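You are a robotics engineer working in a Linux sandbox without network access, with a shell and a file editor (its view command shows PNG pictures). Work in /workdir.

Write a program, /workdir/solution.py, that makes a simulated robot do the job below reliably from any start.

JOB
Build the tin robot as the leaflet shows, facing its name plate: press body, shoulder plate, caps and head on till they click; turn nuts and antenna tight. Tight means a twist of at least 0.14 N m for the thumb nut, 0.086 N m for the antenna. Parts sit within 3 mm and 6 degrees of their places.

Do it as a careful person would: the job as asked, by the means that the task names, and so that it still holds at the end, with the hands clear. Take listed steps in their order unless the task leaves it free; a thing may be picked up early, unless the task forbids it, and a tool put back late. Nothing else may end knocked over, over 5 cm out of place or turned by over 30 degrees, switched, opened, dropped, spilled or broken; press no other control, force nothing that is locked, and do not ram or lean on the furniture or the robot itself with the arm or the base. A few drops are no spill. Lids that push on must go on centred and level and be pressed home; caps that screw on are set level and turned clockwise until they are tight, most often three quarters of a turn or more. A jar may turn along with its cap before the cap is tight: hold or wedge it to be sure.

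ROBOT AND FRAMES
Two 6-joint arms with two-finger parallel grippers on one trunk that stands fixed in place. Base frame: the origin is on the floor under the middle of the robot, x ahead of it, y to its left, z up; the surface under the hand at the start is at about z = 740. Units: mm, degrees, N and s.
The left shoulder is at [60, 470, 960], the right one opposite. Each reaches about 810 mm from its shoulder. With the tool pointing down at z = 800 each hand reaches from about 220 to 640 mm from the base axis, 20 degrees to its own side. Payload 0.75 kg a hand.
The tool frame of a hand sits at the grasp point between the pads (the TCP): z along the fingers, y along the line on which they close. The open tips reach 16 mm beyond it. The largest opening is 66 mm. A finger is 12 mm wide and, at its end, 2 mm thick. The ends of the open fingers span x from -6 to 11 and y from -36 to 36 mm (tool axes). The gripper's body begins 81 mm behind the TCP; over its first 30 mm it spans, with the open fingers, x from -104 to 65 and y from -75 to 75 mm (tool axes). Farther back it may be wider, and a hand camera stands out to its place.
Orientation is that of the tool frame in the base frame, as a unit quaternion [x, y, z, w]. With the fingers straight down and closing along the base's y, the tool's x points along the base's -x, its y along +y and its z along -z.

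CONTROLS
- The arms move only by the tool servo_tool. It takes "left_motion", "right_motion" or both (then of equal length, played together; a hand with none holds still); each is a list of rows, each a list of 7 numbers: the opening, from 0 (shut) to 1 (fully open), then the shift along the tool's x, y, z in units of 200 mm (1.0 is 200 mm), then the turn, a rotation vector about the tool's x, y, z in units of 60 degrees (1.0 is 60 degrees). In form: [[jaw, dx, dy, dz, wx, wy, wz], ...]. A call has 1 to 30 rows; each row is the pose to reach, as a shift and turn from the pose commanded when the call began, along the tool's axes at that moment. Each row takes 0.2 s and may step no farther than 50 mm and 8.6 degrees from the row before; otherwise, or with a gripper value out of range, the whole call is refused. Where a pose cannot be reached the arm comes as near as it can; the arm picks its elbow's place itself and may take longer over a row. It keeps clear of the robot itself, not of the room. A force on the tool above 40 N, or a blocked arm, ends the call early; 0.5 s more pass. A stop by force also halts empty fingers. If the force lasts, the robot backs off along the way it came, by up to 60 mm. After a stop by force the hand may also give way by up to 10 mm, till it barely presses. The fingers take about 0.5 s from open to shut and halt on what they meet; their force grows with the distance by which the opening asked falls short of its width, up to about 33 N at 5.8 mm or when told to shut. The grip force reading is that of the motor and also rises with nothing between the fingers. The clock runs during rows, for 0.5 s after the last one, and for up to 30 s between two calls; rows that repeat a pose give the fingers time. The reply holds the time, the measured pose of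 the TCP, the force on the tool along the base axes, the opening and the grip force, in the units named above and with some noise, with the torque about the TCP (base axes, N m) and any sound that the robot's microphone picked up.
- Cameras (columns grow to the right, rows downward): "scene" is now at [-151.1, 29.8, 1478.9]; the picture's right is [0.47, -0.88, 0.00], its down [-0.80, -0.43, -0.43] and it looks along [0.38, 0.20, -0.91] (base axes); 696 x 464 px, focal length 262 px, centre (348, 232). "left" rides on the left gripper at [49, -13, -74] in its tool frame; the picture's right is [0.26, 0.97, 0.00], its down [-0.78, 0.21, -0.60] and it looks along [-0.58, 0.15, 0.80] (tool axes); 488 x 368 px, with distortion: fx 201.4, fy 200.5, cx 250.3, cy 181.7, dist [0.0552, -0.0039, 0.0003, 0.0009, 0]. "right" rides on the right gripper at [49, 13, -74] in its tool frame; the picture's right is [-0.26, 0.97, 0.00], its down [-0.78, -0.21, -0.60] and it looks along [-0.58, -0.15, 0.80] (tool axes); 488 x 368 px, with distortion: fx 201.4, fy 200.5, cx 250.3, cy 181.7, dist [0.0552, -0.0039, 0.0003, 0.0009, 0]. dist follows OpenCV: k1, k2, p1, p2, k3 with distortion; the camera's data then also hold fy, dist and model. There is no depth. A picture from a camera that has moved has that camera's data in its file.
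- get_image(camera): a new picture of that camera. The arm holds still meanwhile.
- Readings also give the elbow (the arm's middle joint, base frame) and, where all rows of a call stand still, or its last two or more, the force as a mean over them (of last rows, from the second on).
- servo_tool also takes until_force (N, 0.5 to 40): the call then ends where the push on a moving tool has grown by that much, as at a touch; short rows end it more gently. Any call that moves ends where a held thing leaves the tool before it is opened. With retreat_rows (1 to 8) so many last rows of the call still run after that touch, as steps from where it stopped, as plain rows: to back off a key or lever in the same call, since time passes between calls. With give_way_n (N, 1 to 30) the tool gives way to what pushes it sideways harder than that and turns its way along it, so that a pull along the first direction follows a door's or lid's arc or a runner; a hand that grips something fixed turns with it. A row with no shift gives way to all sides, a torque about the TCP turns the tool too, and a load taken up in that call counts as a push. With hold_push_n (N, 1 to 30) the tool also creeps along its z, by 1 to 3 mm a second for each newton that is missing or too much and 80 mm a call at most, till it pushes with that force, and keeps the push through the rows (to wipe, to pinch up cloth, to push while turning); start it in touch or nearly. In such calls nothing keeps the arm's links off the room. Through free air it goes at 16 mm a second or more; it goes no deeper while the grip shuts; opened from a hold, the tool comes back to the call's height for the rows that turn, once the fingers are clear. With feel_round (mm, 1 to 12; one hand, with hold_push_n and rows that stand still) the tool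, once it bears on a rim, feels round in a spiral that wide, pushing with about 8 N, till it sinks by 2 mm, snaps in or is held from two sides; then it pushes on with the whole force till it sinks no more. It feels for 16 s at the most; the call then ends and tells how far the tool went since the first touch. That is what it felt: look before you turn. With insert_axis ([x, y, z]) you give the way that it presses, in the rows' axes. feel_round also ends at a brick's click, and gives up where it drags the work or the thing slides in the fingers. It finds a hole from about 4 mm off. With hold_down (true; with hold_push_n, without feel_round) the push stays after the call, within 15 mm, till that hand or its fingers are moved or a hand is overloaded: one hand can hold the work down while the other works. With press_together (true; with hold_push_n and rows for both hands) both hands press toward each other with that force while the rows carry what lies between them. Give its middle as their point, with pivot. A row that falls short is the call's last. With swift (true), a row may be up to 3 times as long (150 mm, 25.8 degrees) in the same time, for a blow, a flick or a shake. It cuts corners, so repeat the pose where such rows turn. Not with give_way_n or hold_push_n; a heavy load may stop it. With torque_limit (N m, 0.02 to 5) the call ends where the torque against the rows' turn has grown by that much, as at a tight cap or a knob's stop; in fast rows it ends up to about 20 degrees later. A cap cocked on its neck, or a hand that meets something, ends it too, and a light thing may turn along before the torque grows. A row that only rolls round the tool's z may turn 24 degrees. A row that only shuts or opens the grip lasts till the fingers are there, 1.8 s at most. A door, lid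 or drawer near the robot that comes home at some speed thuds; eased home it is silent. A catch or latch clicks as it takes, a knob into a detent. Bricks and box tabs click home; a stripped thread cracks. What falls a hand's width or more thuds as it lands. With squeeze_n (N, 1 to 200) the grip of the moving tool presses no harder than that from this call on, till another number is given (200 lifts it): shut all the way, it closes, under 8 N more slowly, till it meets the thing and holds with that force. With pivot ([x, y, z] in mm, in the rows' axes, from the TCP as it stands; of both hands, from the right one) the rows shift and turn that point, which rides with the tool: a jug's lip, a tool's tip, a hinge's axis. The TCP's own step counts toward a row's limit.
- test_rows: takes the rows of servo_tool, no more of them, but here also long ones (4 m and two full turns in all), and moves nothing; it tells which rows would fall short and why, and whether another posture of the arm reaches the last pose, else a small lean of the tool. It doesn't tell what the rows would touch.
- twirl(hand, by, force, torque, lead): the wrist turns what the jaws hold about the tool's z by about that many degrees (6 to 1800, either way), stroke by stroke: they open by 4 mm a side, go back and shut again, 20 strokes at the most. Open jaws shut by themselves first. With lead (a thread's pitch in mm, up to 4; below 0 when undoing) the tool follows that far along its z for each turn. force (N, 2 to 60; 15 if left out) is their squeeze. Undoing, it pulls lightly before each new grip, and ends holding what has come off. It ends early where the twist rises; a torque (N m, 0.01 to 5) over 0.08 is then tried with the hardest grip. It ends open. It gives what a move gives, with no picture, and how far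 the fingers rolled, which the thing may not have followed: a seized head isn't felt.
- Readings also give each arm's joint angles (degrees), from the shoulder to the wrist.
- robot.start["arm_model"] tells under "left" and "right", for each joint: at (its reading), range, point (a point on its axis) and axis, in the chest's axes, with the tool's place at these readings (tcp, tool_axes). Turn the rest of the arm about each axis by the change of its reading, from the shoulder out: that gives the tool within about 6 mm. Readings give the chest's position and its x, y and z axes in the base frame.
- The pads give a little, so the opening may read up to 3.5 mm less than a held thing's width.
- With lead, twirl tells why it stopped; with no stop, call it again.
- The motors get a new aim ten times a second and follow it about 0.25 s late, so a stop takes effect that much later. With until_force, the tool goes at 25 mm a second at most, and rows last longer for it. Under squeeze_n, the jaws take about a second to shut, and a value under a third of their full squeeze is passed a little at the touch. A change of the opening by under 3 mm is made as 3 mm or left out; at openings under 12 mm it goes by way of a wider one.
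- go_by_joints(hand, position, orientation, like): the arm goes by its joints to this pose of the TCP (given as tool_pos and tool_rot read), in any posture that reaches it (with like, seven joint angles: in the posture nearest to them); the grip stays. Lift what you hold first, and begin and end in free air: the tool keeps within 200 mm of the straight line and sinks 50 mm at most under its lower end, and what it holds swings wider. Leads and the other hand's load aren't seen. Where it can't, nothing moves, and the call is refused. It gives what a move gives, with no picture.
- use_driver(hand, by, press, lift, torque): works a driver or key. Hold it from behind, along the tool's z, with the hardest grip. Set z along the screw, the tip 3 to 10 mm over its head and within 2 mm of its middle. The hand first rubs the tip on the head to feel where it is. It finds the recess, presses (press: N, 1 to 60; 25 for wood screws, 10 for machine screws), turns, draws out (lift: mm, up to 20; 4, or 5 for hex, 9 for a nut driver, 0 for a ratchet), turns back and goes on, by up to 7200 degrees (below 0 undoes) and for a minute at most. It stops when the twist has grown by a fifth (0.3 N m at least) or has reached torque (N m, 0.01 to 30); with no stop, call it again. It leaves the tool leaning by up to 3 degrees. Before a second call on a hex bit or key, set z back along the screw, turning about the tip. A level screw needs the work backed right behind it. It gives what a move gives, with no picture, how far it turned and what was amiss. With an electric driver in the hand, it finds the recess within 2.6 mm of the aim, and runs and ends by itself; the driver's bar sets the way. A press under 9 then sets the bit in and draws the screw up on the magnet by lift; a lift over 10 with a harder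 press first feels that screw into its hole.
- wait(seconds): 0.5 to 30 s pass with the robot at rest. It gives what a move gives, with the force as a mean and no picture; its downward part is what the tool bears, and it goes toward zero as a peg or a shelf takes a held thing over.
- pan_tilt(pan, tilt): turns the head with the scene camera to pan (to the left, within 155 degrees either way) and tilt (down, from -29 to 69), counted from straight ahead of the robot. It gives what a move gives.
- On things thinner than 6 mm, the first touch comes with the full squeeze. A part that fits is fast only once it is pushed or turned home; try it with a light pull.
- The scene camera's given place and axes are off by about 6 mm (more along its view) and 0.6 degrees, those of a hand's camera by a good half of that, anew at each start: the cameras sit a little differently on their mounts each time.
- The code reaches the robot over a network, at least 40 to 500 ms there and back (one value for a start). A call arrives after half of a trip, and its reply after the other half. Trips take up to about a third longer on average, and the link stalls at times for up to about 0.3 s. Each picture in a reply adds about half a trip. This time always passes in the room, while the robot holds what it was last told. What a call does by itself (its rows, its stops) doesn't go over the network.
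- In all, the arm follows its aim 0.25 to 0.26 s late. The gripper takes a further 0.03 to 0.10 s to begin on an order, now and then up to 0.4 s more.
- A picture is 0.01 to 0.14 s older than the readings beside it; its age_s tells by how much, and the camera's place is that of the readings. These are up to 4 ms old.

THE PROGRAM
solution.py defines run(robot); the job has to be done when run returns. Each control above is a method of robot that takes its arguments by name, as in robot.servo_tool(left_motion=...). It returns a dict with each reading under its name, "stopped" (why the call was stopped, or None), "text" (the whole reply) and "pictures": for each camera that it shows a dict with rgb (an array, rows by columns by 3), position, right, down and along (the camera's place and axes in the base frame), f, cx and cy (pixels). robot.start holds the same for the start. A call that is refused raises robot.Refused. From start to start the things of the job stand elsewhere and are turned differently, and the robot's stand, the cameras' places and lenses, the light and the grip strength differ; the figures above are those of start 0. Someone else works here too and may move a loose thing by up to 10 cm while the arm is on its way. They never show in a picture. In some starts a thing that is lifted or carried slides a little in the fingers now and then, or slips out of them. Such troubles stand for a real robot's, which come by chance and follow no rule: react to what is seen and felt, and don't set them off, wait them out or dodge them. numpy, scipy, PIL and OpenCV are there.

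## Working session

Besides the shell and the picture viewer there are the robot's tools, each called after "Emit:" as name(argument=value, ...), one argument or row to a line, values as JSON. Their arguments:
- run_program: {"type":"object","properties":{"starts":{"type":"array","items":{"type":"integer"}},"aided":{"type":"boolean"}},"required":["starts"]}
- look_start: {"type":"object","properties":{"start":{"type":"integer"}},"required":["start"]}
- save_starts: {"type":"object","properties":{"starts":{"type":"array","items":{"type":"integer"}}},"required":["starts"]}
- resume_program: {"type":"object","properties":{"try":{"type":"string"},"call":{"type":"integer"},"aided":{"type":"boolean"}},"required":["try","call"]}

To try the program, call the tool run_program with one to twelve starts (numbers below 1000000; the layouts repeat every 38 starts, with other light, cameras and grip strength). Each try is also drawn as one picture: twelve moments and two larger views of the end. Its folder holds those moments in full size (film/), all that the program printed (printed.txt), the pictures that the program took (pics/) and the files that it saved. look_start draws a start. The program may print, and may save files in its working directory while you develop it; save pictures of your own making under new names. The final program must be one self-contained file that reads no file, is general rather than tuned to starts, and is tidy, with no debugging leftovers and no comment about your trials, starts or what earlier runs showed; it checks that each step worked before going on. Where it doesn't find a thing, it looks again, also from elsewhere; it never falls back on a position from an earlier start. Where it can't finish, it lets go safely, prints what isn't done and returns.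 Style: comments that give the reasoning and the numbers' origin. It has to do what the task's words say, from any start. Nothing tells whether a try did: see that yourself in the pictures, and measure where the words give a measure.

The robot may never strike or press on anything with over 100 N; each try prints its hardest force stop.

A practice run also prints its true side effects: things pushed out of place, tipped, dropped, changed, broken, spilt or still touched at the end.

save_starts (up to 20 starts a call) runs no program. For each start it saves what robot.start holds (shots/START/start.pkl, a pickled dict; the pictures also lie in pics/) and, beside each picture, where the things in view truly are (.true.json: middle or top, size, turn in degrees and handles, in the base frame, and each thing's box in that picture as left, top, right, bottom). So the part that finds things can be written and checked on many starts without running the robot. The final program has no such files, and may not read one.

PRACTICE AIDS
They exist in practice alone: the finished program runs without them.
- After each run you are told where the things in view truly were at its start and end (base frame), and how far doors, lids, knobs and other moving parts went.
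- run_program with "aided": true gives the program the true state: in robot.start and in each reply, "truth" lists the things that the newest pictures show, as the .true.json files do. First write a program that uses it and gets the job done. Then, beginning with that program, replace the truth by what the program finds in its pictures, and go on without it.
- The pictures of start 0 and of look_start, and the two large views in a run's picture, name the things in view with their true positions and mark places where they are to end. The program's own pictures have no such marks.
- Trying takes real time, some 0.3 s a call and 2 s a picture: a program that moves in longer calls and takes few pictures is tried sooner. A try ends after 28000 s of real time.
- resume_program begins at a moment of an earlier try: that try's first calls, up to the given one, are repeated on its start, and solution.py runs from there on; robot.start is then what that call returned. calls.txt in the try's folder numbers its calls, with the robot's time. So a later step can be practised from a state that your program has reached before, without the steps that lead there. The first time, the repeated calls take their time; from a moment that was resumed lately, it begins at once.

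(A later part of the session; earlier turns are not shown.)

```bash
cd /workdir && cat src/a_geom.py src/b_parts.py
```

```text
"""Builds the tin robot on its stand, as the leaflet shows it.

The scene camera finds what lies on the table, and the hands' cameras fit each part's shape to it.
The left hand takes the parts in the leaflet's order, regrasping them where they lie the wrong way,
and sets them on while the right hand's camera watches from the side, since the arms' readings are
some millimetres and degrees off. Each press has to click, each thread has to reach its torque, and
each part has to be seen in its place; a step that fails is taken up again from a fresh look.
"""

import math
from contextlib import suppress
from copy import copy
from functools import cache, cached_property
from itertools import islice, product

import cv2
import numpy as np
from scipy import ndimage
from scipy.spatial import ConvexHull
from scipy.spatial.distance import cdist
from scipy.spatial.transform import Rotation

# ---------------------------------------------------------------------------
# Poses: 4 x 4 matrices in mm; angles in degrees unless a name says otherwise.
# ---------------------------------------------------------------------------

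X, Y, Z = np.eye(3)
RAD = math.pi / 180


def unit(v):
    return np.asarray(v, float) / (np.linalg.norm(v) + 1e-12)


def wrap(angle):
    return (angle + 180) % 360 - 180


def shift(x=0.0, y=0.0, z=0.0):
    T = np.eye(4)
    T[:3, 3] = x, y, z
    return T


def turn(axis, angle):
    T = np.eye(4)
    T[:3, :3] = cv2.Rodrigues(unit(axis) * (angle * RAD))[0]
    return T


def pose(position, axes):
    T = np.eye(4)
    T[:3, :3] = axes[:3, :3]
    T[:3, 3] = position
    return T


def inv(T):
    return pose(-T[:3, :3].T @ T[:3, 3], T[:3, :3].T)


def apply(T, points):
    return np.asarray(points, float) @ T[:3, :3].T + T[:3, 3]


def from_step(d):
    """The pose for six numbers: a shift in mm and a rotation vector in degrees."""
    return pose(d[:3], cv2.Rodrigues(np.asarray(d[3:], float) * RAD)[0])


def to_step(T):
    return np.r_[T[:3, 3], Rotation.from_matrix(T[:3, :3]).as_rotvec(degrees=True)]


def adjoint(T):
    """Carries a small step from the frame T into the frame that T is given in."""
    R = T[:3, :3]
    A = np.zeros((6, 6))
    A[:3, :3] = A[3:, 3:] = R
    A[:3, 3:] = np.cross(T[:3, 3], R.T).T * RAD
    return A


def blend(A, B, t):
    return A @ from_step(t * to_step(inv(A) @ B))


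def heading(v):
    return math.degrees(math.atan2(v[1], v[0]))


def angle_between(a, b):
    return math.degrees(math.acos(np.clip(unit(a) @ unit(b), -1, 1)))


# ---------------------------------------------------------------------------
# Shapes: a part is a union of convex solids, with flat marks on their faces.
# ---------------------------------------------------------------------------

def circle(r, n=24):
    a = (np.arange(n) + 0.5) * 2 * math.pi / n
    # The polygon is a little larger than the circle, so that their mean widths agree.
    return np.c_[np.cos(a), np.sin(a)] * r * (math.pi / n) / math.sin(math.pi / n)


def rect(w, d, r=0.0):
    signs = [(1, 1), (-1, 1), (-1, -1), (1, -1)]
    if r <= 0:
        return np.array(signs) * [w / 2, d / 2]
    return np.array([[sx * (w / 2 - r) + r * math.cos(a), sy * (d / 2 - r) + r * math.sin(a)]
                     for k, (sx, sy) in enumerate(signs) for a in (k * 90 + np.array([0, 30, 60, 90])) * RAD])


class Solid:
    """A convex solid, lofted through level outlines [(z, points), ...] from the bottom up.

    `outline` and `crease` tell how much its outline and its inner edges count in a fit."""

    def __init__(self, levels, colour, at=np.eye(4), crease=0.5, outline=1.0, hides=True):
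        self.colour, self.hides = colour, hides
        V = apply(at, np.concatenate([np.c_[p, np.full(len(p), z)] for z, p in levels]))
        m, n = len(levels), len(levels[0][1])
        faces = [[i * n + k, i * n + (k + 1) % n, (i + 1) * n + (k + 1) % n, (i + 1) * n + k]
                 for i in range(m - 1) for k in range(n)]
        faces += [list(range(n))[::-1], list(range((m - 1) * n, m * n))]
        normals = np.array([unit(np.cross(V[f], V[f[1:] + f[:1]]).sum(0)) for f in faces])
        normals *= np.sign(np.linalg.det(at))
        self.vertices, self.faces = V, faces
        self.planes = np.c_[normals, -(V @ normals.T).max(0)]
        sides = {}
        for j, f in enumerate(faces):
            for a, b in zip(f, f[1:] + f[:1]):
                sides.setdefault((min(a, b), max(a, b)), []).append(j)
        self.ends = V[np.array(list(sides))]
        self.sides = self.planes[np.array(list(sides.values()))]
        sharp = (self.sides[:, 0, :3] * self.sides[:, 1, :3]).sum(1) < math.cos(50 * RAD)
        self.weights = np.c_[np.full(len(sharp), outline), crease * sharp]


class Mark:
    """A hole or a printed figure on a face: a convex outline in the x-y plane of `at`, seen from +z.

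    With weight 0 it only counts where areas of colour are compared."""

    def __init__(self, points, colour, at, weight=1.0):
        self.colour, self.film = colour, Solid([(-0.3, points), (0.3, points)], colour, at)
        self.vertices = apply(at, np.c_[points, np.zeros(len(points))])
        self.ends = np.stack([self.vertices, np.roll(self.vertices, -1, 0)], 1)
        # Its plane is put 15 mm out, so that it only counts when it is not seen at a grazing angle.
        self.sides = np.tile(np.r_[at[:3, 2], -at[:3, 2] @ at[:3, 3] - 15], (len(points), 2, 1))
        self.weights = np.tile([0, weight], (len(points), 1))


def box(w, d, z0, z1, colour, x=0.0, y=0.0, corner=0.0, **kw):
    outline = rect(w, d, corner) + [x, y]
    return Solid([(z0, outline), (z1, outline)], colour, **kw)


def lathe(profile, colour, x=0.0, y=0.0, n=24, **kw):
    return Solid([(z, circle(r, n) + [x, y]) for z, r in profile], colour, **kw)


def rod(diameter, z0, z1, colour, x=0.0, y=0.0, **kw):
    return lathe([(z0, diameter / 2), (z1, diameter / 2)], colour, x, y, **kw)


def ball(diameter, z, colour, **kw):
    a = np.array([-75, -45, -15, 15, 45, 75]) * RAD
    return lathe(list(zip(z + 0.51 * diameter * np.sin(a), 0.51 * diameter * np.cos(a))), colour, n=12, **kw)


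class Shape:
    def __init__(self, *items):
        self.solids = [s for s in items if isinstance(s, Solid) and s.hides]
        self.films = [s.film for s in items if isinstance(s, Mark)]
        self.vertices = np.concatenate([s.vertices for s in items])
        self.low, self.high = self.vertices.min(0), self.vertices.max(0)
        self.centre = (self.low + self.high) / 2
        self.radius = np.linalg.norm(self.vertices - self.centre, axis=1).max()
        self.planes = np.concatenate([s.planes for s in self.solids])
        self.first_planes = np.cumsum([0] + [len(s.planes) for s in self.solids[:-1]])
        self.solid_colours = np.array([s.colour for s in self.solids])
        self.ends, self.sides, self.weights = (np.concatenate([getattr(s, k) for s in items])
                                               for k in ('ends', 'sides', 'weights'))
        each = [len(s.ends) for s in items]
        self.middles = np.repeat([s.vertices.mean(0) for s in items], each, axis=0)
        self.colours = np.repeat([s.colour for s in items], each)
        self.printed = np.repeat([isinstance(s, Mark) for s in items], each)

    @cached_property
    def painted(self):
        """The shape with its marks as thin solids, so that rays see them."""
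        return Shape(*self.solids, *self.films)

    @cached_property
    def balls(self):
        """Balls of 5 mm radius that fill the shape roughly, for when it is carried."""
        spans = [np.linspace(a + 4, b - 4, int((b - a) / 11) + 1) if b - a > 11 else [(a + b) / 2]
                 for a, b in zip(self.low, self.high)]
        grid = np.stack(np.meshgrid(*spans), -1).reshape(-1, 3)
        grid = grid[self.gaps(grid, np.zeros(len(grid))) < 4]
        return np.c_[grid, np.full(len(grid), 5.0)]

    def gaps(self, points, radii):
        """How far each ball is from the shape at the least; 30 stands for more."""
        gaps = np.full(len(points), 30.0)
        outside = np.linalg.norm(np.maximum(np.maximum(self.low - points, points - self.high), 0), axis=1)
        near = np.flatnonzero(outside - radii < 30)
        if len(near):
            heights = points[near] @ self.planes[:, :3].T + self.planes[:, 3]
            nearest = np.maximum.reduceat(heights, self.first_planes, axis=1).min(1)
            gaps[near] = np.minimum(np.where(outside[near] > 0, np.maximum(nearest, outside[near]), nearest) - radii[near], 30)
        return gaps

    def edge_weights(self, eye):
        facing = self.sides @ np.r_[eye, 1] > 0
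        return self.weights[:, 0] * (facing[:, 0] != facing[:, 1]) + self.weights[:, 1] * facing.all(1)

    def cast(self, eye, rays, margin=0.0):
        """For unit rays from the eye: the distance to the first solid (inf if none) and its colour."""
        depth, colour = np.full(len(rays), np.inf), np.zeros(len(rays), int)
        to_centre = self.centre - eye
        near = np.flatnonzero(to_centre @ to_centre - (rays @ to_centre) ** 2 < (self.radius + abs(margin)) ** 2)
        if len(near):
            rate = rays[near] @ self.planes[:, :3].T
            rate[np.abs(rate) < 1e-9] = 1e-9
            t = (margin - self.planes @ np.r_[eye, 1]) / rate
            enter = np.maximum.reduceat(np.where(rate < 0, t, 0), self.first_planes, axis=1)
            leave = np.minimum.reduceat(np.where(rate > 0, t, np.inf), self.first_planes, axis=1)
            enter[enter >= leave] = np.inf
            depth[near], colour[near] = enter.min(1), self.solid_colours[enter.argmin(1)]
        return depth, colour


# ---------------------------------------------------------------------------
# The parts, as measured in close pictures. Each frame has its origin in the
# middle of the part's bottom, z up, the robot's front toward -y and its key
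# side toward +x. Outlines are up to 0.8 mm under size, as the edges are bevelled.
# ---------------------------------------------------------------------------

TABLE, RED, BLUE, YELLOW, ORANGE, BLACK, STEEL, CREAM, WOOD, HOLE, FINGER = range(11)
BRASS = YELLOW      # The cameras can not tell the two apart.
TABLE_Z = 740.0
PIXEL_CENTRE = 0.5
EDGE_NOISE = 1.0
SWELL, SLIDE = 0.4, 0.15
FOUND = 0.4
FRONT, REAR, RIGHT, LEFT, UNDER = turn(X, 90), turn(X, -90), turn(Y, 90), turn(Y, -90), turn(X, 180)
BOTH = (-1, 1)


def hole(diameter, x, y, z, weight=1.0):
    return Mark(circle(diameter / 2, 16), HOLE, shift(x, y, z), weight)


def wall(w, d, z0, z1, x, y):
    return box(w, d, z0, z1, BLUE, x, y, crease=0, outline=0)


def claw():
    a = np.array([-50, -20, 20, 60, 90, 120, 160, 200, 230]) * RAD
    outline = np.c_[np.cos(a), np.sin(a)] * 13.8 + [0, -65.4]
    return Solid([(5, outline), (11, outline)], RED, crease=0, outline=0.3)


def dome(radius, z0, z1):
    a = np.array([0, 20, 40, 60, 80]) * RAD
    return [(0, radius)] + list(zip(z0 + (z1 - z0) * np.sin(a), radius * np.cos(a)))


def finger(side):
    """A finger with its pad at y = 0, in the tool's axes: a wedge, the bulge of its hinge, and its root."""
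    mirror = np.diag([1.0, side, 1, 1])

    def section(x0, x1, y0, y1):
        return np.array([[x1, y1], [x0, y1], [x0, y0], [x1, y0]])

    root = section(-23, 24, 7.3, 25.8)
    return Shape(Solid([(-55, section(-26, 23, 6.8, 31)), (16.2, section(-1.3, 8.6, 0, 1.8))], FINGER, mirror, crease=0),
                 rod(19, 12, 25.8, FINGER, at=mirror @ shift(18, 0, -49.5) @ REAR, n=20, crease=0),
                 Solid([(-85, root), (-55, root)], FINGER, mirror, crease=0, outline=0))


FINGERS = {side: finger(side) for side in BOTH}
PALM = Shape(box(74, 150, -115, -81, FINGER), box(70, 50, -140, -81, FINGER, x=-69), box(70, 70, -220, -115, FINGER),
             box(30, 50, -100, -68, FINGER, x=50))
# The robot's own deck in the base frame, as far as test_rows reports it.
DECK = Shape(box(600, 1200, 0, 837, BLACK, x=-121))
# The leaflet leans back by 30 degrees from its foot line, which lies along y; its prop is behind it.
LEAFLET = Shape(Solid([(0, rect(230, 440) + [110, 0]), (270, rect(8, 440) + [154, 0])], CREAM))
SHAPES = {
    'stand': Shape(box(129.1, 99.2, 2.5, 14.7, BLACK, corner=2, crease=0.3),
                   *[rod(5.6, 15, 100, STEEL, s * 22, 6, n=12) for s in BOTH],
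                   *[rod(4.5, 15, 24, STEEL, s * 22, -18, n=12, outline=0.5) for s in BOTH]),
    'foot': Shape(box(31.4, 56.4, 0.6, 16, RED, corner=4.7), hole(7, 0, 11.6, 16), Mark(circle(3.5, 16), HOLE, shift(0, 11.6, 0.6) @ UNDER),
                  *[Mark(rect(22, 3), STEEL, shift(0, y, 16.3)) for y in (-9, -15, -21)]),
    'leg': Shape(rod(24, 0.5, 46, STEEL, crease=1), hole(6.7, 0, 0, 46), Mark(circle(3.35, 16), HOLE, shift(0, 0, 0.5) @ UNDER)),
    'hip': Shape(box(80, 56, 0, 4.3, YELLOW, corner=1), box(69, 45.1, 4.3, 11, YELLOW),
                 *[Mark(circle(3.35, 16), HOLE, shift(s * 22) @ face) for s in BOTH for face in (shift(0, 0, 11), UNDER)]),
    'nut': Shape(rod(19.4, 0.4, 14, BRASS), hole(6.5, 0, 0, 14), Mark(circle(3.25, 16), HOLE, shift(0, 0, 0.4) @ UNDER)),
    'body': Shape(box(80, 56, 0, 72, BLUE, corner=3, hides=False), wall(74, 50, 26, 45.4, 0, 0), wall(74, 8.5, 45, 65, 0, -20.4),
                  *[wall(78, 3.8, 0, 72, 0, s * 26) for s in BOTH], *[wall(3.8, 54, 0, 72, s * 38, 0) for s in BOTH],
                  Mark(rect(12.6, 12.6), BRASS, shift(40, 3.8, 47.5) @ RIGHT), Mark(rect(12, 12), BLACK, shift(40.2, 3.8, 47.5) @ RIGHT, 0),
                  Mark(rect(72.2, 48.4), BLUE, shift(0, 0, 72), 0.5), Mark(rect(72.2, 48.4), BLUE, UNDER, 0.5)),
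    'motor': Shape(box(35.2, 25.3, 0.2, 34, BRASS), Mark(np.array([[2, -6], [14.2, 0], [2, 6]]), RED, shift(0, 0, 34)),
                   Mark(rect(5.7, 5.7), HOLE, shift(17.7, 0, 18.5) @ RIGHT),
                   Mark(circle(10), STEEL, shift(-6.2, -12.8, 18.8) @ FRONT, 0), Mark(circle(5.8), RED, shift(9.3, -12.8, 11) @ FRONT, 0)),
    'key': Shape(box(25.4, 36, -1.9, 1.9, STEEL, corner=9.4, at=FRONT), box(42, 3.6, -1.8, 1.8, STEEL, x=-33.7)),
    'panel': Shape(box(55.8, 3.8, 0, 35.2, CREAM),
                   *[Mark(rect(6.4, 6.4), colour, shift(x, -2, 8.8) @ FRONT)
                     for x, colour in ((-13.3, RED), (-4.4, YELLOW), (13.3, BLUE))]),
    'rack': Shape(box(149.8, 44, 0, 14, WOOD, corner=1), box(7.5, 13.6, 14, 26.6, WOOD, 12.2, crease=0.2, outline=0.3)),
    'shoulder': Shape(box(124, 56, 6.2, 11.8, RED, corner=5), box(72, 48, 0, 6.2, RED, outline=0.3, crease=0),
                      *[box(8, 8, 11.8, 27.6, STEEL, s * 52) for s in BOTH],
                      *[rod(5.2, 27.6, 35.4, STEEL, s * 52, n=12) for s in BOTH],
                      rod(18.5, 11.8, 21.1, STEEL), box(11.8, 11.8, 21.1, 32.8, STEEL)),
    'arm': Shape(box(20.8, 22.7, 0, 15.8, BLUE, corner=2.8), Mark(rect(8.9, 8.9), HOLE, shift(0, 0, 15.8)),
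                 rod(14.3, 11.4, 54, STEEL, at=shift(0, 0, 8) @ FRONT, n=12, outline=0.4, crease=0), claw()),
    'cap': Shape(lathe(dome(10.5, 8.4, 15.8), YELLOW, crease=0), Mark(circle(3, 16), HOLE, UNDER, 0.5)),
    'ring': Shape(rod(29.8, 0.6, 10, BLACK), Mark(circle(10), BLACK, shift(0, 0, 10)), hole(19, 0, 0, 10.2, 0)),
    'head': Shape(box(47.8, 41.6, 0, 37, BLUE, corner=4.5), rod(5.3, 37, 54.8, STEEL, n=12),
                  *[rod(13.1, 23.9, 26.9, RED, at=shift(0, 0, 20.3) @ side, n=16) for side in (LEFT, RIGHT)],
                  Mark(rect(12.6, 12.6), HOLE, UNDER, 0.5)),
    'crown': Shape(lathe([(0, 15.7), (8.4, 15.7), (10, 13.8)], ORANGE), hole(6.1, 0, 0, 10), Mark(circle(3.05, 16), HOLE, UNDER)),
    'antenna': Shape(rod(17.4, 0.3, 13.6, STEEL), rod(2.8, 13.6, 38, STEEL, n=8, crease=0), ball(9.4, 41, RED),
                     Mark(circle(3.3, 16), HOLE, UNDER)),
}

TWINS = ('foot', 'leg', 'nut', 'arm', 'cap')
RACKED = {'key': (55, 0, 23), 'panel': (-39.5, 0, 4)}       # Where these two stand in the rack's slot.
# After how many degrees about its z a part looks the same again; ROUND parts are tried in steps of 15.
ROUND = 15
REPEAT = {'stand': 360, 'leg': ROUND, 'nut': ROUND, 'cap': ROUND, 'ring': ROUND, 'crown': ROUND, 'antenna': ROUND,
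          'hip': 180, 'shoulder': 180}
ENDS_ALIKE = ('leg', 'nut', 'ring')
# These keep their outlines through half turns about the given axes, so only their faces tell the ways apart.
HALF_TURNS = {'body': (X, Y, Z), 'head': (Z,), 'crown': (Y,)}
# The body's grille and keyhole, and the head's eyes: place, width, height, and a contrast in log R/B to the tin
# round about that is half way between that of plain tin with a glint and that of the patch seen at 75 degrees.
PATCHES = {'body': [(shift(0, -28, 14) @ FRONT, 40, 12, 0.11), (shift(40, 3.8, 47.5) @ RIGHT, 13, 13, 0.23)],
           'head': [(shift(0, -22, 24) @ FRONT, 34, 12, 0.28)]}
SWINGING = ('head', 'arm')      # Their square holes leave them some 5 degrees of play each way.
# The directions of each part that can be upward as it lies on the table, first the one in which such a kit is
# laid out. The antenna's ball sinks by 8 degrees; the head can also lie aslant on its rod's tip, and the key
# can stand on its wing's rim and its shaft's tip, as an arm can on its claw's rim.
RESTS = {'stand': [Z], 'rack': [Z], 'foot': [Z, -Z, X, -X], 'leg': [Z, Y], 'hip': [Z, -Z], 'nut': [Z, Y],
         'body': [Y, Z, -Y, -Z, X, -X], 'motor': [Z, Y, -Y, X, -X, -Z], 'panel': [-Y, Y, Z],
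         'shoulder': [Z], 'arm': [Z, -Z] + [unit((s, -0.044, 0)) for s in BOTH],
         'cap': [Z, Y, -Z], 'ring': [Z, Y], 'crown': [Z, -Z, Y],
         'head': [Y, -Y, Z, X, -X] + [unit(up) for s in BOTH for up in ((0, s, -1.02), (s, 0, -1.19))],
         'antenna': [turn(X, -8)[:3, 1], Z], 'key': [Y, turn(Y, 19)[:3, 2]]}


def half_turns(kind):
    middle = shift(*SHAPES[kind].centre)
    return [np.eye(4)] + [middle @ turn(axis, 180) @ inv(middle) for axis in HALF_TURNS.get(kind, ())]


def repeat(kind, up):
    """After how many degrees about the vertical the outline of a part that lies this way up is the same again."""
    if abs(up[2]) > 0.9 and kind in REPEAT:
        return REPEAT[kind]
    return 180 if kind in ENDS_ALIKE or any(abs(axis @ up) > 0.9 for axis in HALF_TURNS.get(kind, ())) else 360


def resting(shape, up):
    """The pose of a shape on the table, with its direction `up` upward and its middle over the origin."""
    R = turn(np.cross(up, Z) if abs(up[2]) < 0.9999 else X, angle_between(up, Z))
    # The outlines of standing parts begin just above their bottoms, where the edges are bevelled.
    bottom = 0 if up[2] > 0.999 and shape.low[2] >= 0 else apply(R, shape.vertices)[:, 2].min()
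    return shift(*-apply(R, shape.centre)[:2], TABLE_Z - bottom) @ R


def settled(shape, P):
    """Where a part comes to rest when it is let go at P: one that leans a little rocks upright."""
    up = P[2, :3]
    if not 0.9 < up[2] < 0.9999 or shape.low[2] < -1:
        return P
    R = turn(np.cross(P[:3, 2], Z), angle_between(up, Z)) @ P
    return pose([*P[:2, 3], TABLE_Z], R)
```

```bash
cd /workdir && cat src/e_arm.py src/f_scene.py
```

```text
# ---------------------------------------------------------------------------
# Moving an arm. Targets are true poses of the tool; the commands lead them by
# the joints' sag and friction.
# ---------------------------------------------------------------------------

class Trouble(Exception):
    """A step did not go as meant; the message says what was seen or felt."""


def floats(values):
    return np.asarray(values, float).tolist()


def finger_balls():
    """Balls (x, y, z, radius) that fill the finger on the tool's +y side, with its pad at y = 0."""
    balls = []
    for z in (15.2, 12, 8, 3, -4, -13, -24, -37, -52, -70):
        t = min((16.2 - z) / 71.2, 1)
        inner, outer = 6.8 * t, 1.8 + 29.2 * t
        r = (outer - inner) / 2
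        balls += [(x, inner + r, z, r) for x in np.linspace(-1.3 - 24.7 * t + r, 8.6 + 16 * t - r, 3)]
    return np.array(balls)


FINGER_BALLS = finger_balls()
# The rail, the large camera, the small camera and the motors, each about 5 mm over size.
PALM_BALLS = np.array([(x, y, -99, 24) for x in (-16, 16) for y in (-55, -28, 0, 28, 55)]
                      + [(-80, 0, -112, 36), (-48, 0, -128, 30), (52, -11, -84, 20), (52, 11, -84, 20),
                         (0, 0, -138, 42), (0, 0, -178, 42)], float)


def hand_balls(opening):
    finger = FINGER_BALLS + [0, opening / 2, 0, 0]
    return np.r_[finger, finger * [1, -1, 1, 1], PALM_BALLS]


def moved(T, balls):
    return np.c_[apply(T, balls[:, :3]), balls[:, 3]]


class Arm:
    ROW_SHIFT, ROW_TURN = 48.0, 8.2     # Just under what servo_tool allows a row.
    FULL, GIRTH = 66.0, 45.0            # The largest opening, and the radius of the arm's links.
    # Degrees that each joint gives for 1 N m, from the torque that is read against the joints' lag.
    GIVE = np.array([0.17, 0.135, 0.14, 0.7, 0.7, 4.0])

    def __init__(self, robot, side, belief):
        self.robot, self.side, self.belief = robot, side, belief
        self.linkage = Linkage(robot.start, side)
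        self.tool = belief.add(TrueTool(self.linkage), TrueTool.SPREAD)
        self.take(robot.start)
        self.picture = Picture(robot.start['pictures'][side])
        self.told_mount = inv(self.linkage.tool(self.q)) @ self.picture.read
        self.mount = belief.add(Guess(self.told_mount), [2.5, 2.5, 4, 0.3, 0.3, 0.3])
        self.first_axes, self.offset_sums = self.read[:3, :3], np.c_[0.25 * np.eye(3), np.zeros(3)]
        self.jaw, self.held, self.other = self.FULL, None, None
        self.bias, self.calls = np.zeros(6), 0
        self.stops = self.failures = 0      # With its present load: early ends of calls, and tries to put it away.
        self.clicked = self.thudded = False
        self.lose_aim()

    @property
    def q(self):
        return self.tool.q

    @property
    def T(self):
        return self.tool.link()[0]

    def refine(self, q, read):
        """The joints are read to 0.1 degree, nearly 1 mm at the hand; the tool's pose tells them ten times finer."""
        T, slopes = self.linkage.slopes(q)
        q = q + np.linalg.solve(slopes.T @ slopes + 0.1 * np.eye(6), slopes.T @ to_step(inv(T) @ read))
        if self.q is not None:
            keep = np.r_[np.ones(18), np.full(6, math.exp(-np.abs(q - self.q).sum() / 150 - 0.002))]
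            self.tool.value = self.tool.value * keep
            self.belief.loosen(self.tool, TrueTool.SPREAD * np.sqrt(1 - keep ** 2), keep)
        self.tool.q = q

    def take(self, reply):
        """Takes over the readings of a reply."""
        own = {key[len(self.side) + 1:]: value for key, value in reply.items() if key.startswith(self.side + '_')}
        self.read = pose(own['tool_pos'], Rotation.from_quat(own['tool_rot']).as_matrix())
        self.refine(np.delete(own['joint angles'], 2), self.read)
        self.opening, self.grip_force = own['opening'], own['gripper_force']
        self.force = np.array(own.get('mean force', own['contact_force']), float)
        self.twist = -self.T[:3, 2] @ own['ft_torque']      # Positive where something resists a clockwise roll.

    def call(self, control, **arguments):
        try:
            reply = getattr(self.robot, control)(**arguments)
        except self.robot.Refused as refusal:
            raise Trouble('%s was refused: %s' % (control, refusal))
        self.take(reply)
        self.other.take(reply)
        self.listen(reply)
        self.stopped = reply['stopped'] or next((key for key in reply if 'out of reach' in key), None)

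    def listen(self, reply):
        sounds = reply['text'].partition('heard')[2]
        if 'snap' in sounds or 'click' in sounds:
            self.clicked = self.other.clicked = True
        if 'thud' in sounds:
            self.thudded = self.other.thudded = True

    def shoot(self):
        """Takes a picture. The arm may have crept on since the last reply, which the camera's given place tells.

        That place and the tool's reading differ by a steady offset of about 1 mm along the base's axes. The mount
        hides it in the hand's first attitude; in others it shows, and is worked out by least squares."""
        reply = self.robot.get_image(camera=self.side)
        self.listen(reply)
        self.picture = Picture(reply['pictures'][self.side], self.picture.table_tint)
        told = self.picture.read @ inv(self.told_mount)
        shown = np.eye(3) - told[:3, :3] @ self.first_axes.T
        self.offset_sums += shown.T @ np.c_[shown, (told - self.read)[:3, 3]]
        offset = np.linalg.solve(self.offset_sums[:, :3], self.offset_sums[:, 3])
        self.refine(self.q, shift(*-shown @ offset) @ told)
        return self.picture

    def balls(self, q=None, opening=None):
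        """Balls that fill the arm; those of the fingers come first."""
        q = self.q if q is None else q
        T, _, points = self.linkage.frames(q + self.tool.value[:6])
        links = np.r_[np.linspace(points[3], points[2], 7), np.linspace(points[2], points[1], 5)[1:3]]
        return np.r_[moved(self.tool.at(q)[0], hand_balls(self.opening if opening is None else opening)),
                     np.c_[links, np.full(len(links), self.GIRTH)]]

    def posture(self, T, near=None, spare=4.0):
        """The readings for a true pose, or None. The wrist stays bent one way, clear of its dead point,
        and the elbow keeps 16 degrees of bend; `spare` degrees are left to the joints' limits."""
        found = [q for q in self.tool.readings(T, spare) if q[4] > 4 + 2 * spare and abs(q[3]) < 110
                 and q[2] - self.linkage.kink > 8 + 2 * spare]
        if not found or near is not None and np.abs(found[0] - near).max() > 60:
            return None
        if T[0, 3] < 330 and T[2, 3] < 920:
            # The robot keeps the hand off its deck by the readings, and as if the fingers were wide open.
            balls = moved(self.linkage.tool(found[0]), hand_balls(self.FULL))
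            if DECK.gaps(balls[:, :3], balls[:, 3]).min() < 3 + 1.5 * spare:
                return None
        return found[0]

    def line(self, poses, step, near):
        """Readings along straight lines through true poses, `step` mm apart."""
        path = [near]
        for A, B in zip([poses[0]] + poses, poses):
            span = to_step(inv(A) @ B)
            n = math.ceil(max(np.linalg.norm(span[:3]) / step, np.linalg.norm(span[3:]) / min(6, 1 + step / 3), 1))
            for k in range(1, n + 1):
                path.append(self.posture(blend(A, B, k / n), path[-1], 0.5))
                if path[-1] is None:
                    raise Trouble('a straight move is out of reach of the %s arm' % self.side)
        return path[1:]

    def command(self, q, lean):
        """The command that brings the joints to rest at q, when they come from the sides that `lean` tells."""
        sag, drag = self.linkage.sag_and_drag(q)
        return q - sag + lean * drag - self.bias

    def lose_aim(self):
        """After a call that set its own course, the command is taken to be where the arm would rest."""
        self.lean, self.sure = np.zeros(6), False
        self.aim = self.command(self.q, self.lean)

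    def regain_aim(self):
        """Rows count from the last command, which a move by the joints makes known again. In free air only."""
        T = self.linkage.tool(self.aim)
        with suppress(Trouble):     # Near the other arm it may be refused; the rows then count from a guess.
            self.call('go_by_joints', hand=self.side, position=floats(T[:3, 3]), like=floats(np.insert(self.aim, 2, 0)),
                      orientation=floats(Rotation.from_matrix(T[:3, :3]).as_quat()))
            self.sure, self.calls = not self.stopped, 0

    def split(self, aims):
        """Puts in as many commands as it takes to keep each step within the limits of a row."""
        out, last = [], self.aim
        for aim in aims:
            n = 1
            while True:
                between = np.linspace(last, aim, n + 1)
                poses = [self.linkage.tool(q) for q in between]
                steps = np.array([to_step(inv(A) @ B) for A, B in zip(poses, poses[1:])])
                excess = max(np.linalg.norm(steps[:, :3], axis=1).max() / self.ROW_SHIFT,
                             np.linalg.norm(steps[:, 3:], axis=1).max() / self.ROW_TURN)
                if excess <= 1:
                    break
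                n = max(n + 1, int(n * excess))
            out += list(between[1:])
            last = aim
        return out

    def play(self, aims, jaw=None, **options):
        """Sends rows through these commands, with the opening in mm. Any early end is a Trouble."""
        self.jaw = self.jaw if jaw is None else min(jaw, self.FULL)
        aims = self.split(aims)
        while aims:
            start = inv(self.linkage.tool(self.aim))
            steps = np.array([to_step(start @ self.linkage.tool(aim)) for aim in aims[:30]])
            # A rotation vector wraps round at 180 degrees, so a call ends before that.
            steps = steps[np.logical_and.accumulate(np.linalg.norm(steps[:, 3:], axis=1) < 170)]
            rows = np.c_[np.full(len(steps), self.jaw / self.FULL), steps / np.repeat([200, 60], 3)]
            self.call('servo_tool', **{self.side + '_motion': floats(rows)}, **options)
            self.aim, aims, self.calls = aims[len(rows) - 1], aims[len(rows):], self.calls + 1
            if self.stopped:
                self.lose_aim()
                self.stops += 1
                raise Trouble('the %s arm was stopped: %s' % (self.side, self.stopped))

    def lead(self, path, last):
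        """The commands that draw the joints along a path of readings; a joint that hardly moves keeps its lean."""
        aims = []
        for q in path:
            moving = np.abs(q - last) > 0.15
            self.lean, last = np.where(moving, np.sign(q - last), self.lean), np.where(moving, q, last)
            aims.append(self.command(q, self.lean))
        return aims

    def glide(self, *poses, step=20.0, jaw=None):
        """Moves along straight lines."""
        self.play(self.lead(self.line([self.T, *poses], step, self.q)[1:], self.q), jaw)

    def land(self, start, end, step, jaw=None, free=True):
        """Moves from `start` to `end` so that it arrives within a millimetre.

        A joint stops anywhere within its band of friction, unless it is drawn there from a known side.
        So every joint is first wound back beyond that band. A landing in free air also teaches the bias."""
        path = self.line([start, end], step, self.q)
        travel = path[-1] - path[0]
        self.lean = np.where(np.abs(travel) > [0.5, 0.1, 0.1, 0.5, 0.5, 0.5], np.sign(travel), [1, 1, 1, 1, 0, 1])
        back = self.command(path[0], -self.lean) - self.lean * np.maximum(0.3 - 0.3 * np.abs(travel), 0)
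        self.play([back, back] + [self.command(q, self.lean) for q in path[1:]], jaw)
        if free and self.sure:
            self.bias += 0.3 * np.clip(self.q - path[-1], -0.4, 0.4)

    def bend(self, force):
        """What to add to the command for the tool to push with this force (N, base axes) and in no other way."""
        T, axes, points = self.linkage.frames(self.q)
        return self.GIVE * (np.cross(axes, T[:3, 3] - points) @ force) / 1000

    def grip(self, jaw, **options):
        self.play([self.aim], jaw, **options)

    def roll(self, by, rate, **options):
        """Turns the wrist alone, clockwise by so many degrees, `rate` to a row. Returns whether it was stopped."""
        count = max(math.ceil(abs(by) / rate), 1)
        rows = [[self.jaw / self.FULL, 0, 0, 0, 0, 0, float(by * k / count / 60)] for k in range(1, count + 1)]
        self.call('servo_tool', **{self.side + '_motion': rows}, **options)
        self.aim = self.aim + [0, 0, 0, 0, 0, by * self.linkage.sign]
        if self.stopped:
            self.lose_aim()
        return bool(self.stopped)


# ---------------------------------------------------------------------------
# What the program knows of the table, and how the arms move over it.
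# ---------------------------------------------------------------------------

def downward(point, yaw=0.0, pitch=0.0):
    """A tool pointing down with its camera behind it as it faces `yaw`; `pitch` swings the fingers ahead."""
    return shift(*point) @ turn(Z, yaw) @ turn(Y, 180 - pitch)


def raised(T, height):
    return shift(0, 0, height) @ T


class Part:
    """A thing on the table, in a hand or in its place; its chain leads from the base frame to it."""

    def __init__(self, kind):
        self.kind, self.shape = kind, SHAPES[kind]
        self.guess, self.links = None, []       # It has no guess while it is missing.
        self.host = None                        # The part or arm that it rides on.
        self.built = kind == 'stand'
        self.ups = RESTS[kind][:1]              # Which of its directions may be upward.
        self.doubted = False                    # Whether its place rests on one picture alone.
        self.whence = np.zeros(3)               # Where it was before it was lost.
        self.misses = 0                         # How often in a row a hand has gone for it in vain.

    @property
    def chain(self):
        host = self.host
        return ([] if host is None else [host.tool] if isinstance(host, Arm) else host.chain) + self.links

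    @property
    def root(self):
        return self.host.root if isinstance(self.host, Part) else self

    @property
    def T(self):
        return follow(self.chain)[0]

    @property
    def centre(self):
        return apply(self.T, self.shape.centre)


class Scene:
    def __init__(self, robot):
        self.robot, self.belief = robot, Belief()
        self.left, self.right = self.arms = [Arm(robot, side, self.belief) for side in ('left', 'right')]
        self.left.other, self.right.other = self.right, self.left
        self.fixtures = [(np.eye(4), DECK)]     # The poses and shapes of what is only in the way.
        self.table = None                       # The outline of the table's top, as far as it was seen.
< truncated lines 306-326 >
...ift(*(apply(T, part.shape.centre) if about is None else about))
        part.guess = self.belief.add(Guess(middle), spread)
        part.host, part.links = host, [part.guess, inv(middle) @ T]
        if host in self.arms:
            host.held = part

    def lay(self, part, T, slack=3.0, spin=4.0):
        self.put(part, None, T, [slack, slack, 0.15, 0.1, 0.1, spin])
        part.ups = [T[2, :3]]

    def forget(self, part):
        self.belief.drop(part.guess)
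        if part.host in self.arms:
            part.host.held = None
        part.guess, part.links, part.host = None, [], None

    def lose(self, part):
        """A part that fell or was struck may lie any way up."""
        part.whence = part.centre if part.guess else part.whence
        self.forget(part)
        part.ups = RESTS[part.kind]

    # Looking.

    def fingers(self, viewer, arm, weight=0.0):
        chain = [Back(viewer.mount)] + ([] if arm is viewer else [Back(viewer.tool), arm.tool])
        return [Sighting(viewer.picture, FINGERS[s], chain + [shift(0, s * arm.opening / 2, 0)], weight) for s in BOTH]

    def place_camera(self, arm):
        """The fingers show where the hand's camera truly sits. Their long edges are easily taken for
        one another, so the fit is begun from all over the mount's scatter, and the best one is kept."""
        start, fingers, fits = self.belief.save(), self.fingers(arm, arm, 1.0), []
        for offset in product((-4, 0, 4), (-4, 0, 4), (-9, -3, 3, 9)):
            for reaches in ((14, 8, 4), (8, 4, 2)):
                self.belief.restore(start)
                arm.mount.move([*offset, 0, 0, 0])
                self.belief.fit(fingers, reaches)
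                offset = arm.mount.away_from(arm.told_mount)[:3]
            fits.append((sum(finger.support for finger in fingers), self.belief.save()))
        self.belief.restore(max(fits, key=lambda fit: fit[0])[1])
        note('camera', arm.side, arm.mount.away_from(arm.told_mount), np.sort([fit[0] / 2 for fit in fits])[::-4])

    def sightings(self, viewer, wanted):
        """The wanted parts as the viewer's last picture should show them, followed by all that may hide them."""
        eye = [Back(viewer.mount), Back(viewer.tool)]
        found = [Sighting(viewer.picture, part.shape, eye + part.chain) for part in wanted]
        found += [Sighting(viewer.picture, part.shape, eye + part.chain, 0.0) for part in self.parts if part not in wanted]
        found += [Sighting(viewer.picture, PALM, eye + [viewer.other.tool], 0.0), Sighting(viewer.picture, DECK, eye, 0.0)]
        return found + self.fingers(viewer, viewer) + self.fingers(viewer, viewer.other)

    def snap(self, viewer, parts, reach):
        """Shifts the guesses so that the parts cover the right colours, up to `reach` pixels away.

        The clearest thing goes first. The search is widened to three times the doubt: till the two arms have
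        seen a thing in common, what the one has found may be 50 pixels off in the other's picture."""
        cov, picture, roots = self.belief.cov, viewer.picture, list(dict.fromkeys(part.root for part in parts))
        while roots:
            options = []
            for root in roots:
                sightings = self.sightings(viewer, [part for part in parts if part.root is root])
                chain = sightings[0].chain + [shift(*sightings[0].shape.centre)]
                T = follow(chain)[0]
                doubt = picture.f[0] * math.sqrt(np.linalg.eigvalsh(self.belief.doubt(chain)[:3, :3])[-1]) / np.linalg.norm(T[:3, 3])
                if doubt > 3 or self.belief.cov is cov:
                    options.append((*best_shift(sightings, int(np.clip(3 * doubt, reach, 60))), root, chain, T))
            if not any(option[1] > 0.08 for option in options):
                break
            offset, merit, root, chain, T = max(options, key=lambda option: option[1])
            note('    snap', root.kind, offset, merit)
            ray = picture.rays(picture.project(T[:3, 3]) + offset)[0]
            self.belief.pin(chain, pose(ray * np.linalg.norm(T[:3, 3]), T), [1.5, 1.5, 1.5, 99, 99, 99])
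            roots.remove(root)
        self.belief.cov = cov

    def fit(self, viewers, parts, reaches=(6, 3, 2), search=0):
        """Fits the parts to the viewers' last pictures. Returns the share of each part's edges that was found.

        A part that isn't found must not bend the calibration, so the fit is then made again without it.
        Of what is built, some 75 % of the edges are found if it is in its place, and 10 % if it has moved."""
        def attempt(chosen):
            if search:
                self.snap(viewers[0], chosen, search)
            sightings = [self.sightings(viewer, chosen) for viewer in viewers]
            self.belief.fit([s for view in sightings for s in view], reaches)
            return sightings

        saved = self.belief.save()
        views = attempt(parts)
        if search and self.belief.jump(saved) > 6:
            # So wide a jump rather means that things on the table are not where they were thought to be.
            note('  jump', self.belief.jump(saved), [part.kind for part in parts])
            self.belief.restore(saved)
            for root in {part.root for part in parts if part.root.host is None}:
                self.belief.loosen(root.guess, [10, 10, 0, 0, 0, 5])
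            saved = self.belief.save()
            views = attempt(parts)
        seen = {part: sum(view[k].seen for view in views) for k, part in enumerate(parts)}
        found = {part: sum(view[k].seen * view[k].support for view in views) / max(seen[part], 8)
                 for k, part in enumerate(parts)}
        for part in parts:
            # The side of a leg that lies mirrors the table, which hides a quarter of its edges.
            found[part] /= 0.75 if part.kind == 'leg' and abs(part.T[2, 2]) < 0.5 else 1
        note_fit(self, viewers, views, parts, found, seen, self.belief.jump(saved))
        self.seen, self.hidden = seen, [part for part in parts if seen[part] < 8]
        built = [(seen[part], found[part]) for part in parts if part.built]
        self.robot_seen = sum(count * share for count, share in built) >= 0.33 * sum(count for count, _ in built)
        # In a wide search, the few edges of a part that is all but hidden could as well be another's.
        good = [part for part in parts if found[part] > FOUND or seen[part] < (0.1 if search else 8)]
        if len(good) < len(parts):
            self.belief.restore(saved)
            if good:
                attempt(good)
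        return found

    def look(self, viewers, parts, **how):
        for viewer in viewers:
            viewer.shoot()
        return self.fit(viewers, parts, **how)

    def aimed(self, arm, point, axes, distance, spot=(0, -0.2)):
        """The tool's pose with these axes that has the point in view just beyond the fingertips."""
        return pose(point - axes[:3, :3] @ apply(arm.mount.value, unit([*spot, 1]) * distance), axes)

    # Keeping clear.

    def obstacles(self, skip=()):
        return [(part.T, part.shape) for part in self.parts
                if part not in skip and not isinstance(part.host, Arm)] + self.fixtures

    def load(self, arm):
        """The balls of what the arm holds, in the tool's axes."""
        return moved(inv(arm.T) @ arm.held.T, arm.held.shape.balls) if arm.held else np.zeros((0, 4))

    def gaps(self, arm, balls, obstacles, others=None):
        """How far each ball is from the table, the obstacles, the arm's own foot and the other arm (up to 30 mm)."""
        P, r = balls[:, :3], balls[:, 3]
        gaps = np.minimum(P[:, 2] - TABLE_Z - r, 30)
        for T, shape in obstacles:
            gaps = np.minimum(gaps, shape.gaps(apply(inv(T), P), r))
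        foot = np.linalg.norm(P[:, :2] - arm.linkage.shoulder[:2], axis=1) - r - 110
        gaps = np.minimum(gaps, np.where(r < Arm.GIRTH, np.maximum(foot, P[:, 2] - r - arm.linkage.shoulder[2] - 50), 30))
        if others is None:
            others = np.r_[arm.other.balls(), moved(arm.other.T, self.load(arm.other))]
        if len(others):
            # The robot refuses moves that bring its arms within some 20 mm of each other.
            gaps = np.minimum(gaps, (cdist(P, others[:, :3]) - others[:, 3]).min(1) - r - 20)
        return gaps

    def free(self, arm, corners, obstacles, margin, ends=(0, -1)):
        """Whether a path of readings keeps the margin clear of everything, or as much as its given ends allow."""
        path = [corners[0]]
        for a, b in zip(corners, corners[1:]):
            path += list(np.linspace(a, b, 2 + int((np.abs(b - a) * [10, 10, 7, 4, 4, 2]).sum() / 14))[1:])
        load, opening = self.load(arm), max(arm.opening, arm.jaw)
        balls = np.array([np.r_[arm.balls(q, opening), moved(arm.tool.at(q)[0], load)] for q in path])
        gaps = self.gaps(arm, balls.reshape(-1, 4), obstacles).reshape(len(path), -1)
        wanted = np.full(gaps.shape, margin)
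        for end in ends:
            away = np.linalg.norm(balls[..., :3] - balls[end, :, :3], axis=2)
            wanted = np.minimum(wanted, gaps[end].min() - 1.5 + 0.12 * away)
        return (gaps >= wanted).all()

    def exits(self, arm, q, height, obstacles, margin):
        """Yields free ways from q up to a height: straight up, toward the shoulder or out to a side."""
        T = arm.tool.at(q)[0]
        inward = heading(arm.linkage.shoulder - T[:3, 3])
        asides = [shift(*(turn(Z, inward + angle)[:3, 0] * length)) for angle, length in (
            (0, 0), (0, 50), (90, 60), (-90, 60), (180, 60), (0, 120), (60, 130), (-60, 130), (0, 220))]
        if arm.held and height > T[2, 3]:
            # What falls may bounce by half its height, so a load only goes up away from the table's edge, if it can.
            options = [shift(*(turn(Z, angle)[:3, 0] * length)) for length in (0, 50, 100, 150) for angle in range(0, 360, 30)]
            asides[:0] = islice((aside for aside in options[11:] if self.beyond_table((aside @ T)[:2, 3]) < (TABLE_Z - height) * 0.6), 8)
        for aside in asides:
            low, top = (arm.posture(aside @ raised(T, max(z - T[2, 3], 0)), q, 1.0) for z in (0, height))
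            for way in ([q, top], [q, low, top]):
                if all(p is not None for p in way) and self.free(arm, way, obstacles, margin, [0]):
                    yield way
                    break

    def route(self, arm, goal):
        """The lowest free path: a part that slips has the least way to fall."""
        obstacles = self.obstacles()
        for margin in (15.0, 7.0):
            if self.free(arm, [arm.q, goal], obstacles, margin):
                return [goal]
            for height in (815, 860, 910, 970, 1040, 1120):
                ups, downs = (list(islice(self.exits(arm, q, height, obstacles, margin), 3)) for q in (arm.q, goal))
                for up, down in product(ups, downs):
                    if self.free(arm, [up[-1], down[-1]], obstacles, margin):
                        return up[1:] + down[::-1]
        return None

    def travel(self, arm, goal, jaw=None):
        """Takes the arm through free air to these readings; the other arm makes way if need be."""
        if goal is None:
            raise Trouble('a place is out of reach of the %s arm' % arm.side)
        # Each call counts from the one before, so the command drifts: by a millimetre in ten calls.
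        if not arm.sure or arm.calls > 10 and not arm.held:
            arm.regain_aim()
        # The fingers take their new opening as the arm sets out, so the way has to be free for that.
        arm.jaw = arm.jaw if jaw is None else jaw
        balls = np.r_[arm.balls(goal, max(arm.opening, arm.jaw)), moved(arm.tool.at(goal)[0], self.load(arm))]
        crowded = (self.gaps(arm, balls, ()) < np.minimum(self.gaps(arm, balls, (), ()), 5)).any()
        corners = None if crowded and not self.parked(arm.other) else self.route(arm, goal)
        if corners is None and not self.parked(arm.other) and not arm.other.held:
            self.park(arm.other)
            corners = self.route(arm, goal)
        if corners is None:
            raise Trouble('no free way was found for the %s arm' % arm.side)
        aims, last = [], arm.q
        for q in corners:
            if np.abs(q - last).max() > 0.2 or q is goal:
                # The arm follows 0.25 s late; a repeated row keeps it from cutting the corner.
                aims += arm.lead([q], last) * (1 if q is goal else 2)
                last = q
        arm.play(aims)

    def rest_posture(self, arm):
        """High up and on the arm's own side, with the wrist rolled as it is."""
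        inward = -np.sign(arm.linkage.shoulder[1])
        return np.array([arm.linkage.sign * inward * 10, -12, 100, 0, 85, arm.q[5]])

    def parked(self, arm):
        return np.abs(arm.q - self.rest_posture(arm)).max() < 4

    def park(self, arm):
        if not self.parked(arm):
            goal = self.rest_posture(arm)
            if self.route(arm, goal) is None:
                raise Trouble('the %s arm has no free way out' % arm.side)
            self.travel(arm, goal)

    def watch(self, viewer, point, subjects, worker_postures=()):
        """Brings the viewer's camera to where it sees the most of the subjects from the side, clear of the other arm."""
        worker, obstacles = viewer.other, self.obstacles()
        others = np.concatenate([worker.balls(q) for q in [worker.q, *worker_postures]]
                                + [moved(worker.T, self.load(worker))])
        facing = heading(point - viewer.linkage.shoulder)
        sightings = [s for s in self.sightings(viewer, subjects) if s.chain[1:2] and isinstance(s.chain[1], Back)]
        places = [follow(s.chain[2:])[0] for s in sightings]
        own, options = self.fingers(viewer, viewer), []
        for yaw in facing + np.arange(-75, 76, 15):
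            for pitch in (45, 30, 15, 60):
                for distance in (190, 215, 240, 280):
                    T = self.aimed(viewer, point, downward(point, yaw, pitch), distance)
                    q = viewer.posture(T)
                    if q is None or self.gaps(viewer, viewer.balls(q), obstacles, others).min() < 12:
                        continue
                    for s, place in zip(sightings, places):
                        s.chain = [inv(T @ viewer.mount.value) @ place]
                    lay_out(sightings + own, 5)
                    merit = np.sqrt([s.weights.sum() for s in sightings[:len(subjects)]]).prod() ** (1 / len(subjects))
                    options.append((merit * (1 - np.abs(q - viewer.q).sum() / 3000), q))
                    break
        for _, q in sorted(options, key=lambda option: -option[0])[:4]:
            if self.route(viewer, q) is not None:
                self.travel(viewer, q, Arm.FULL)
                return True
        return False
```

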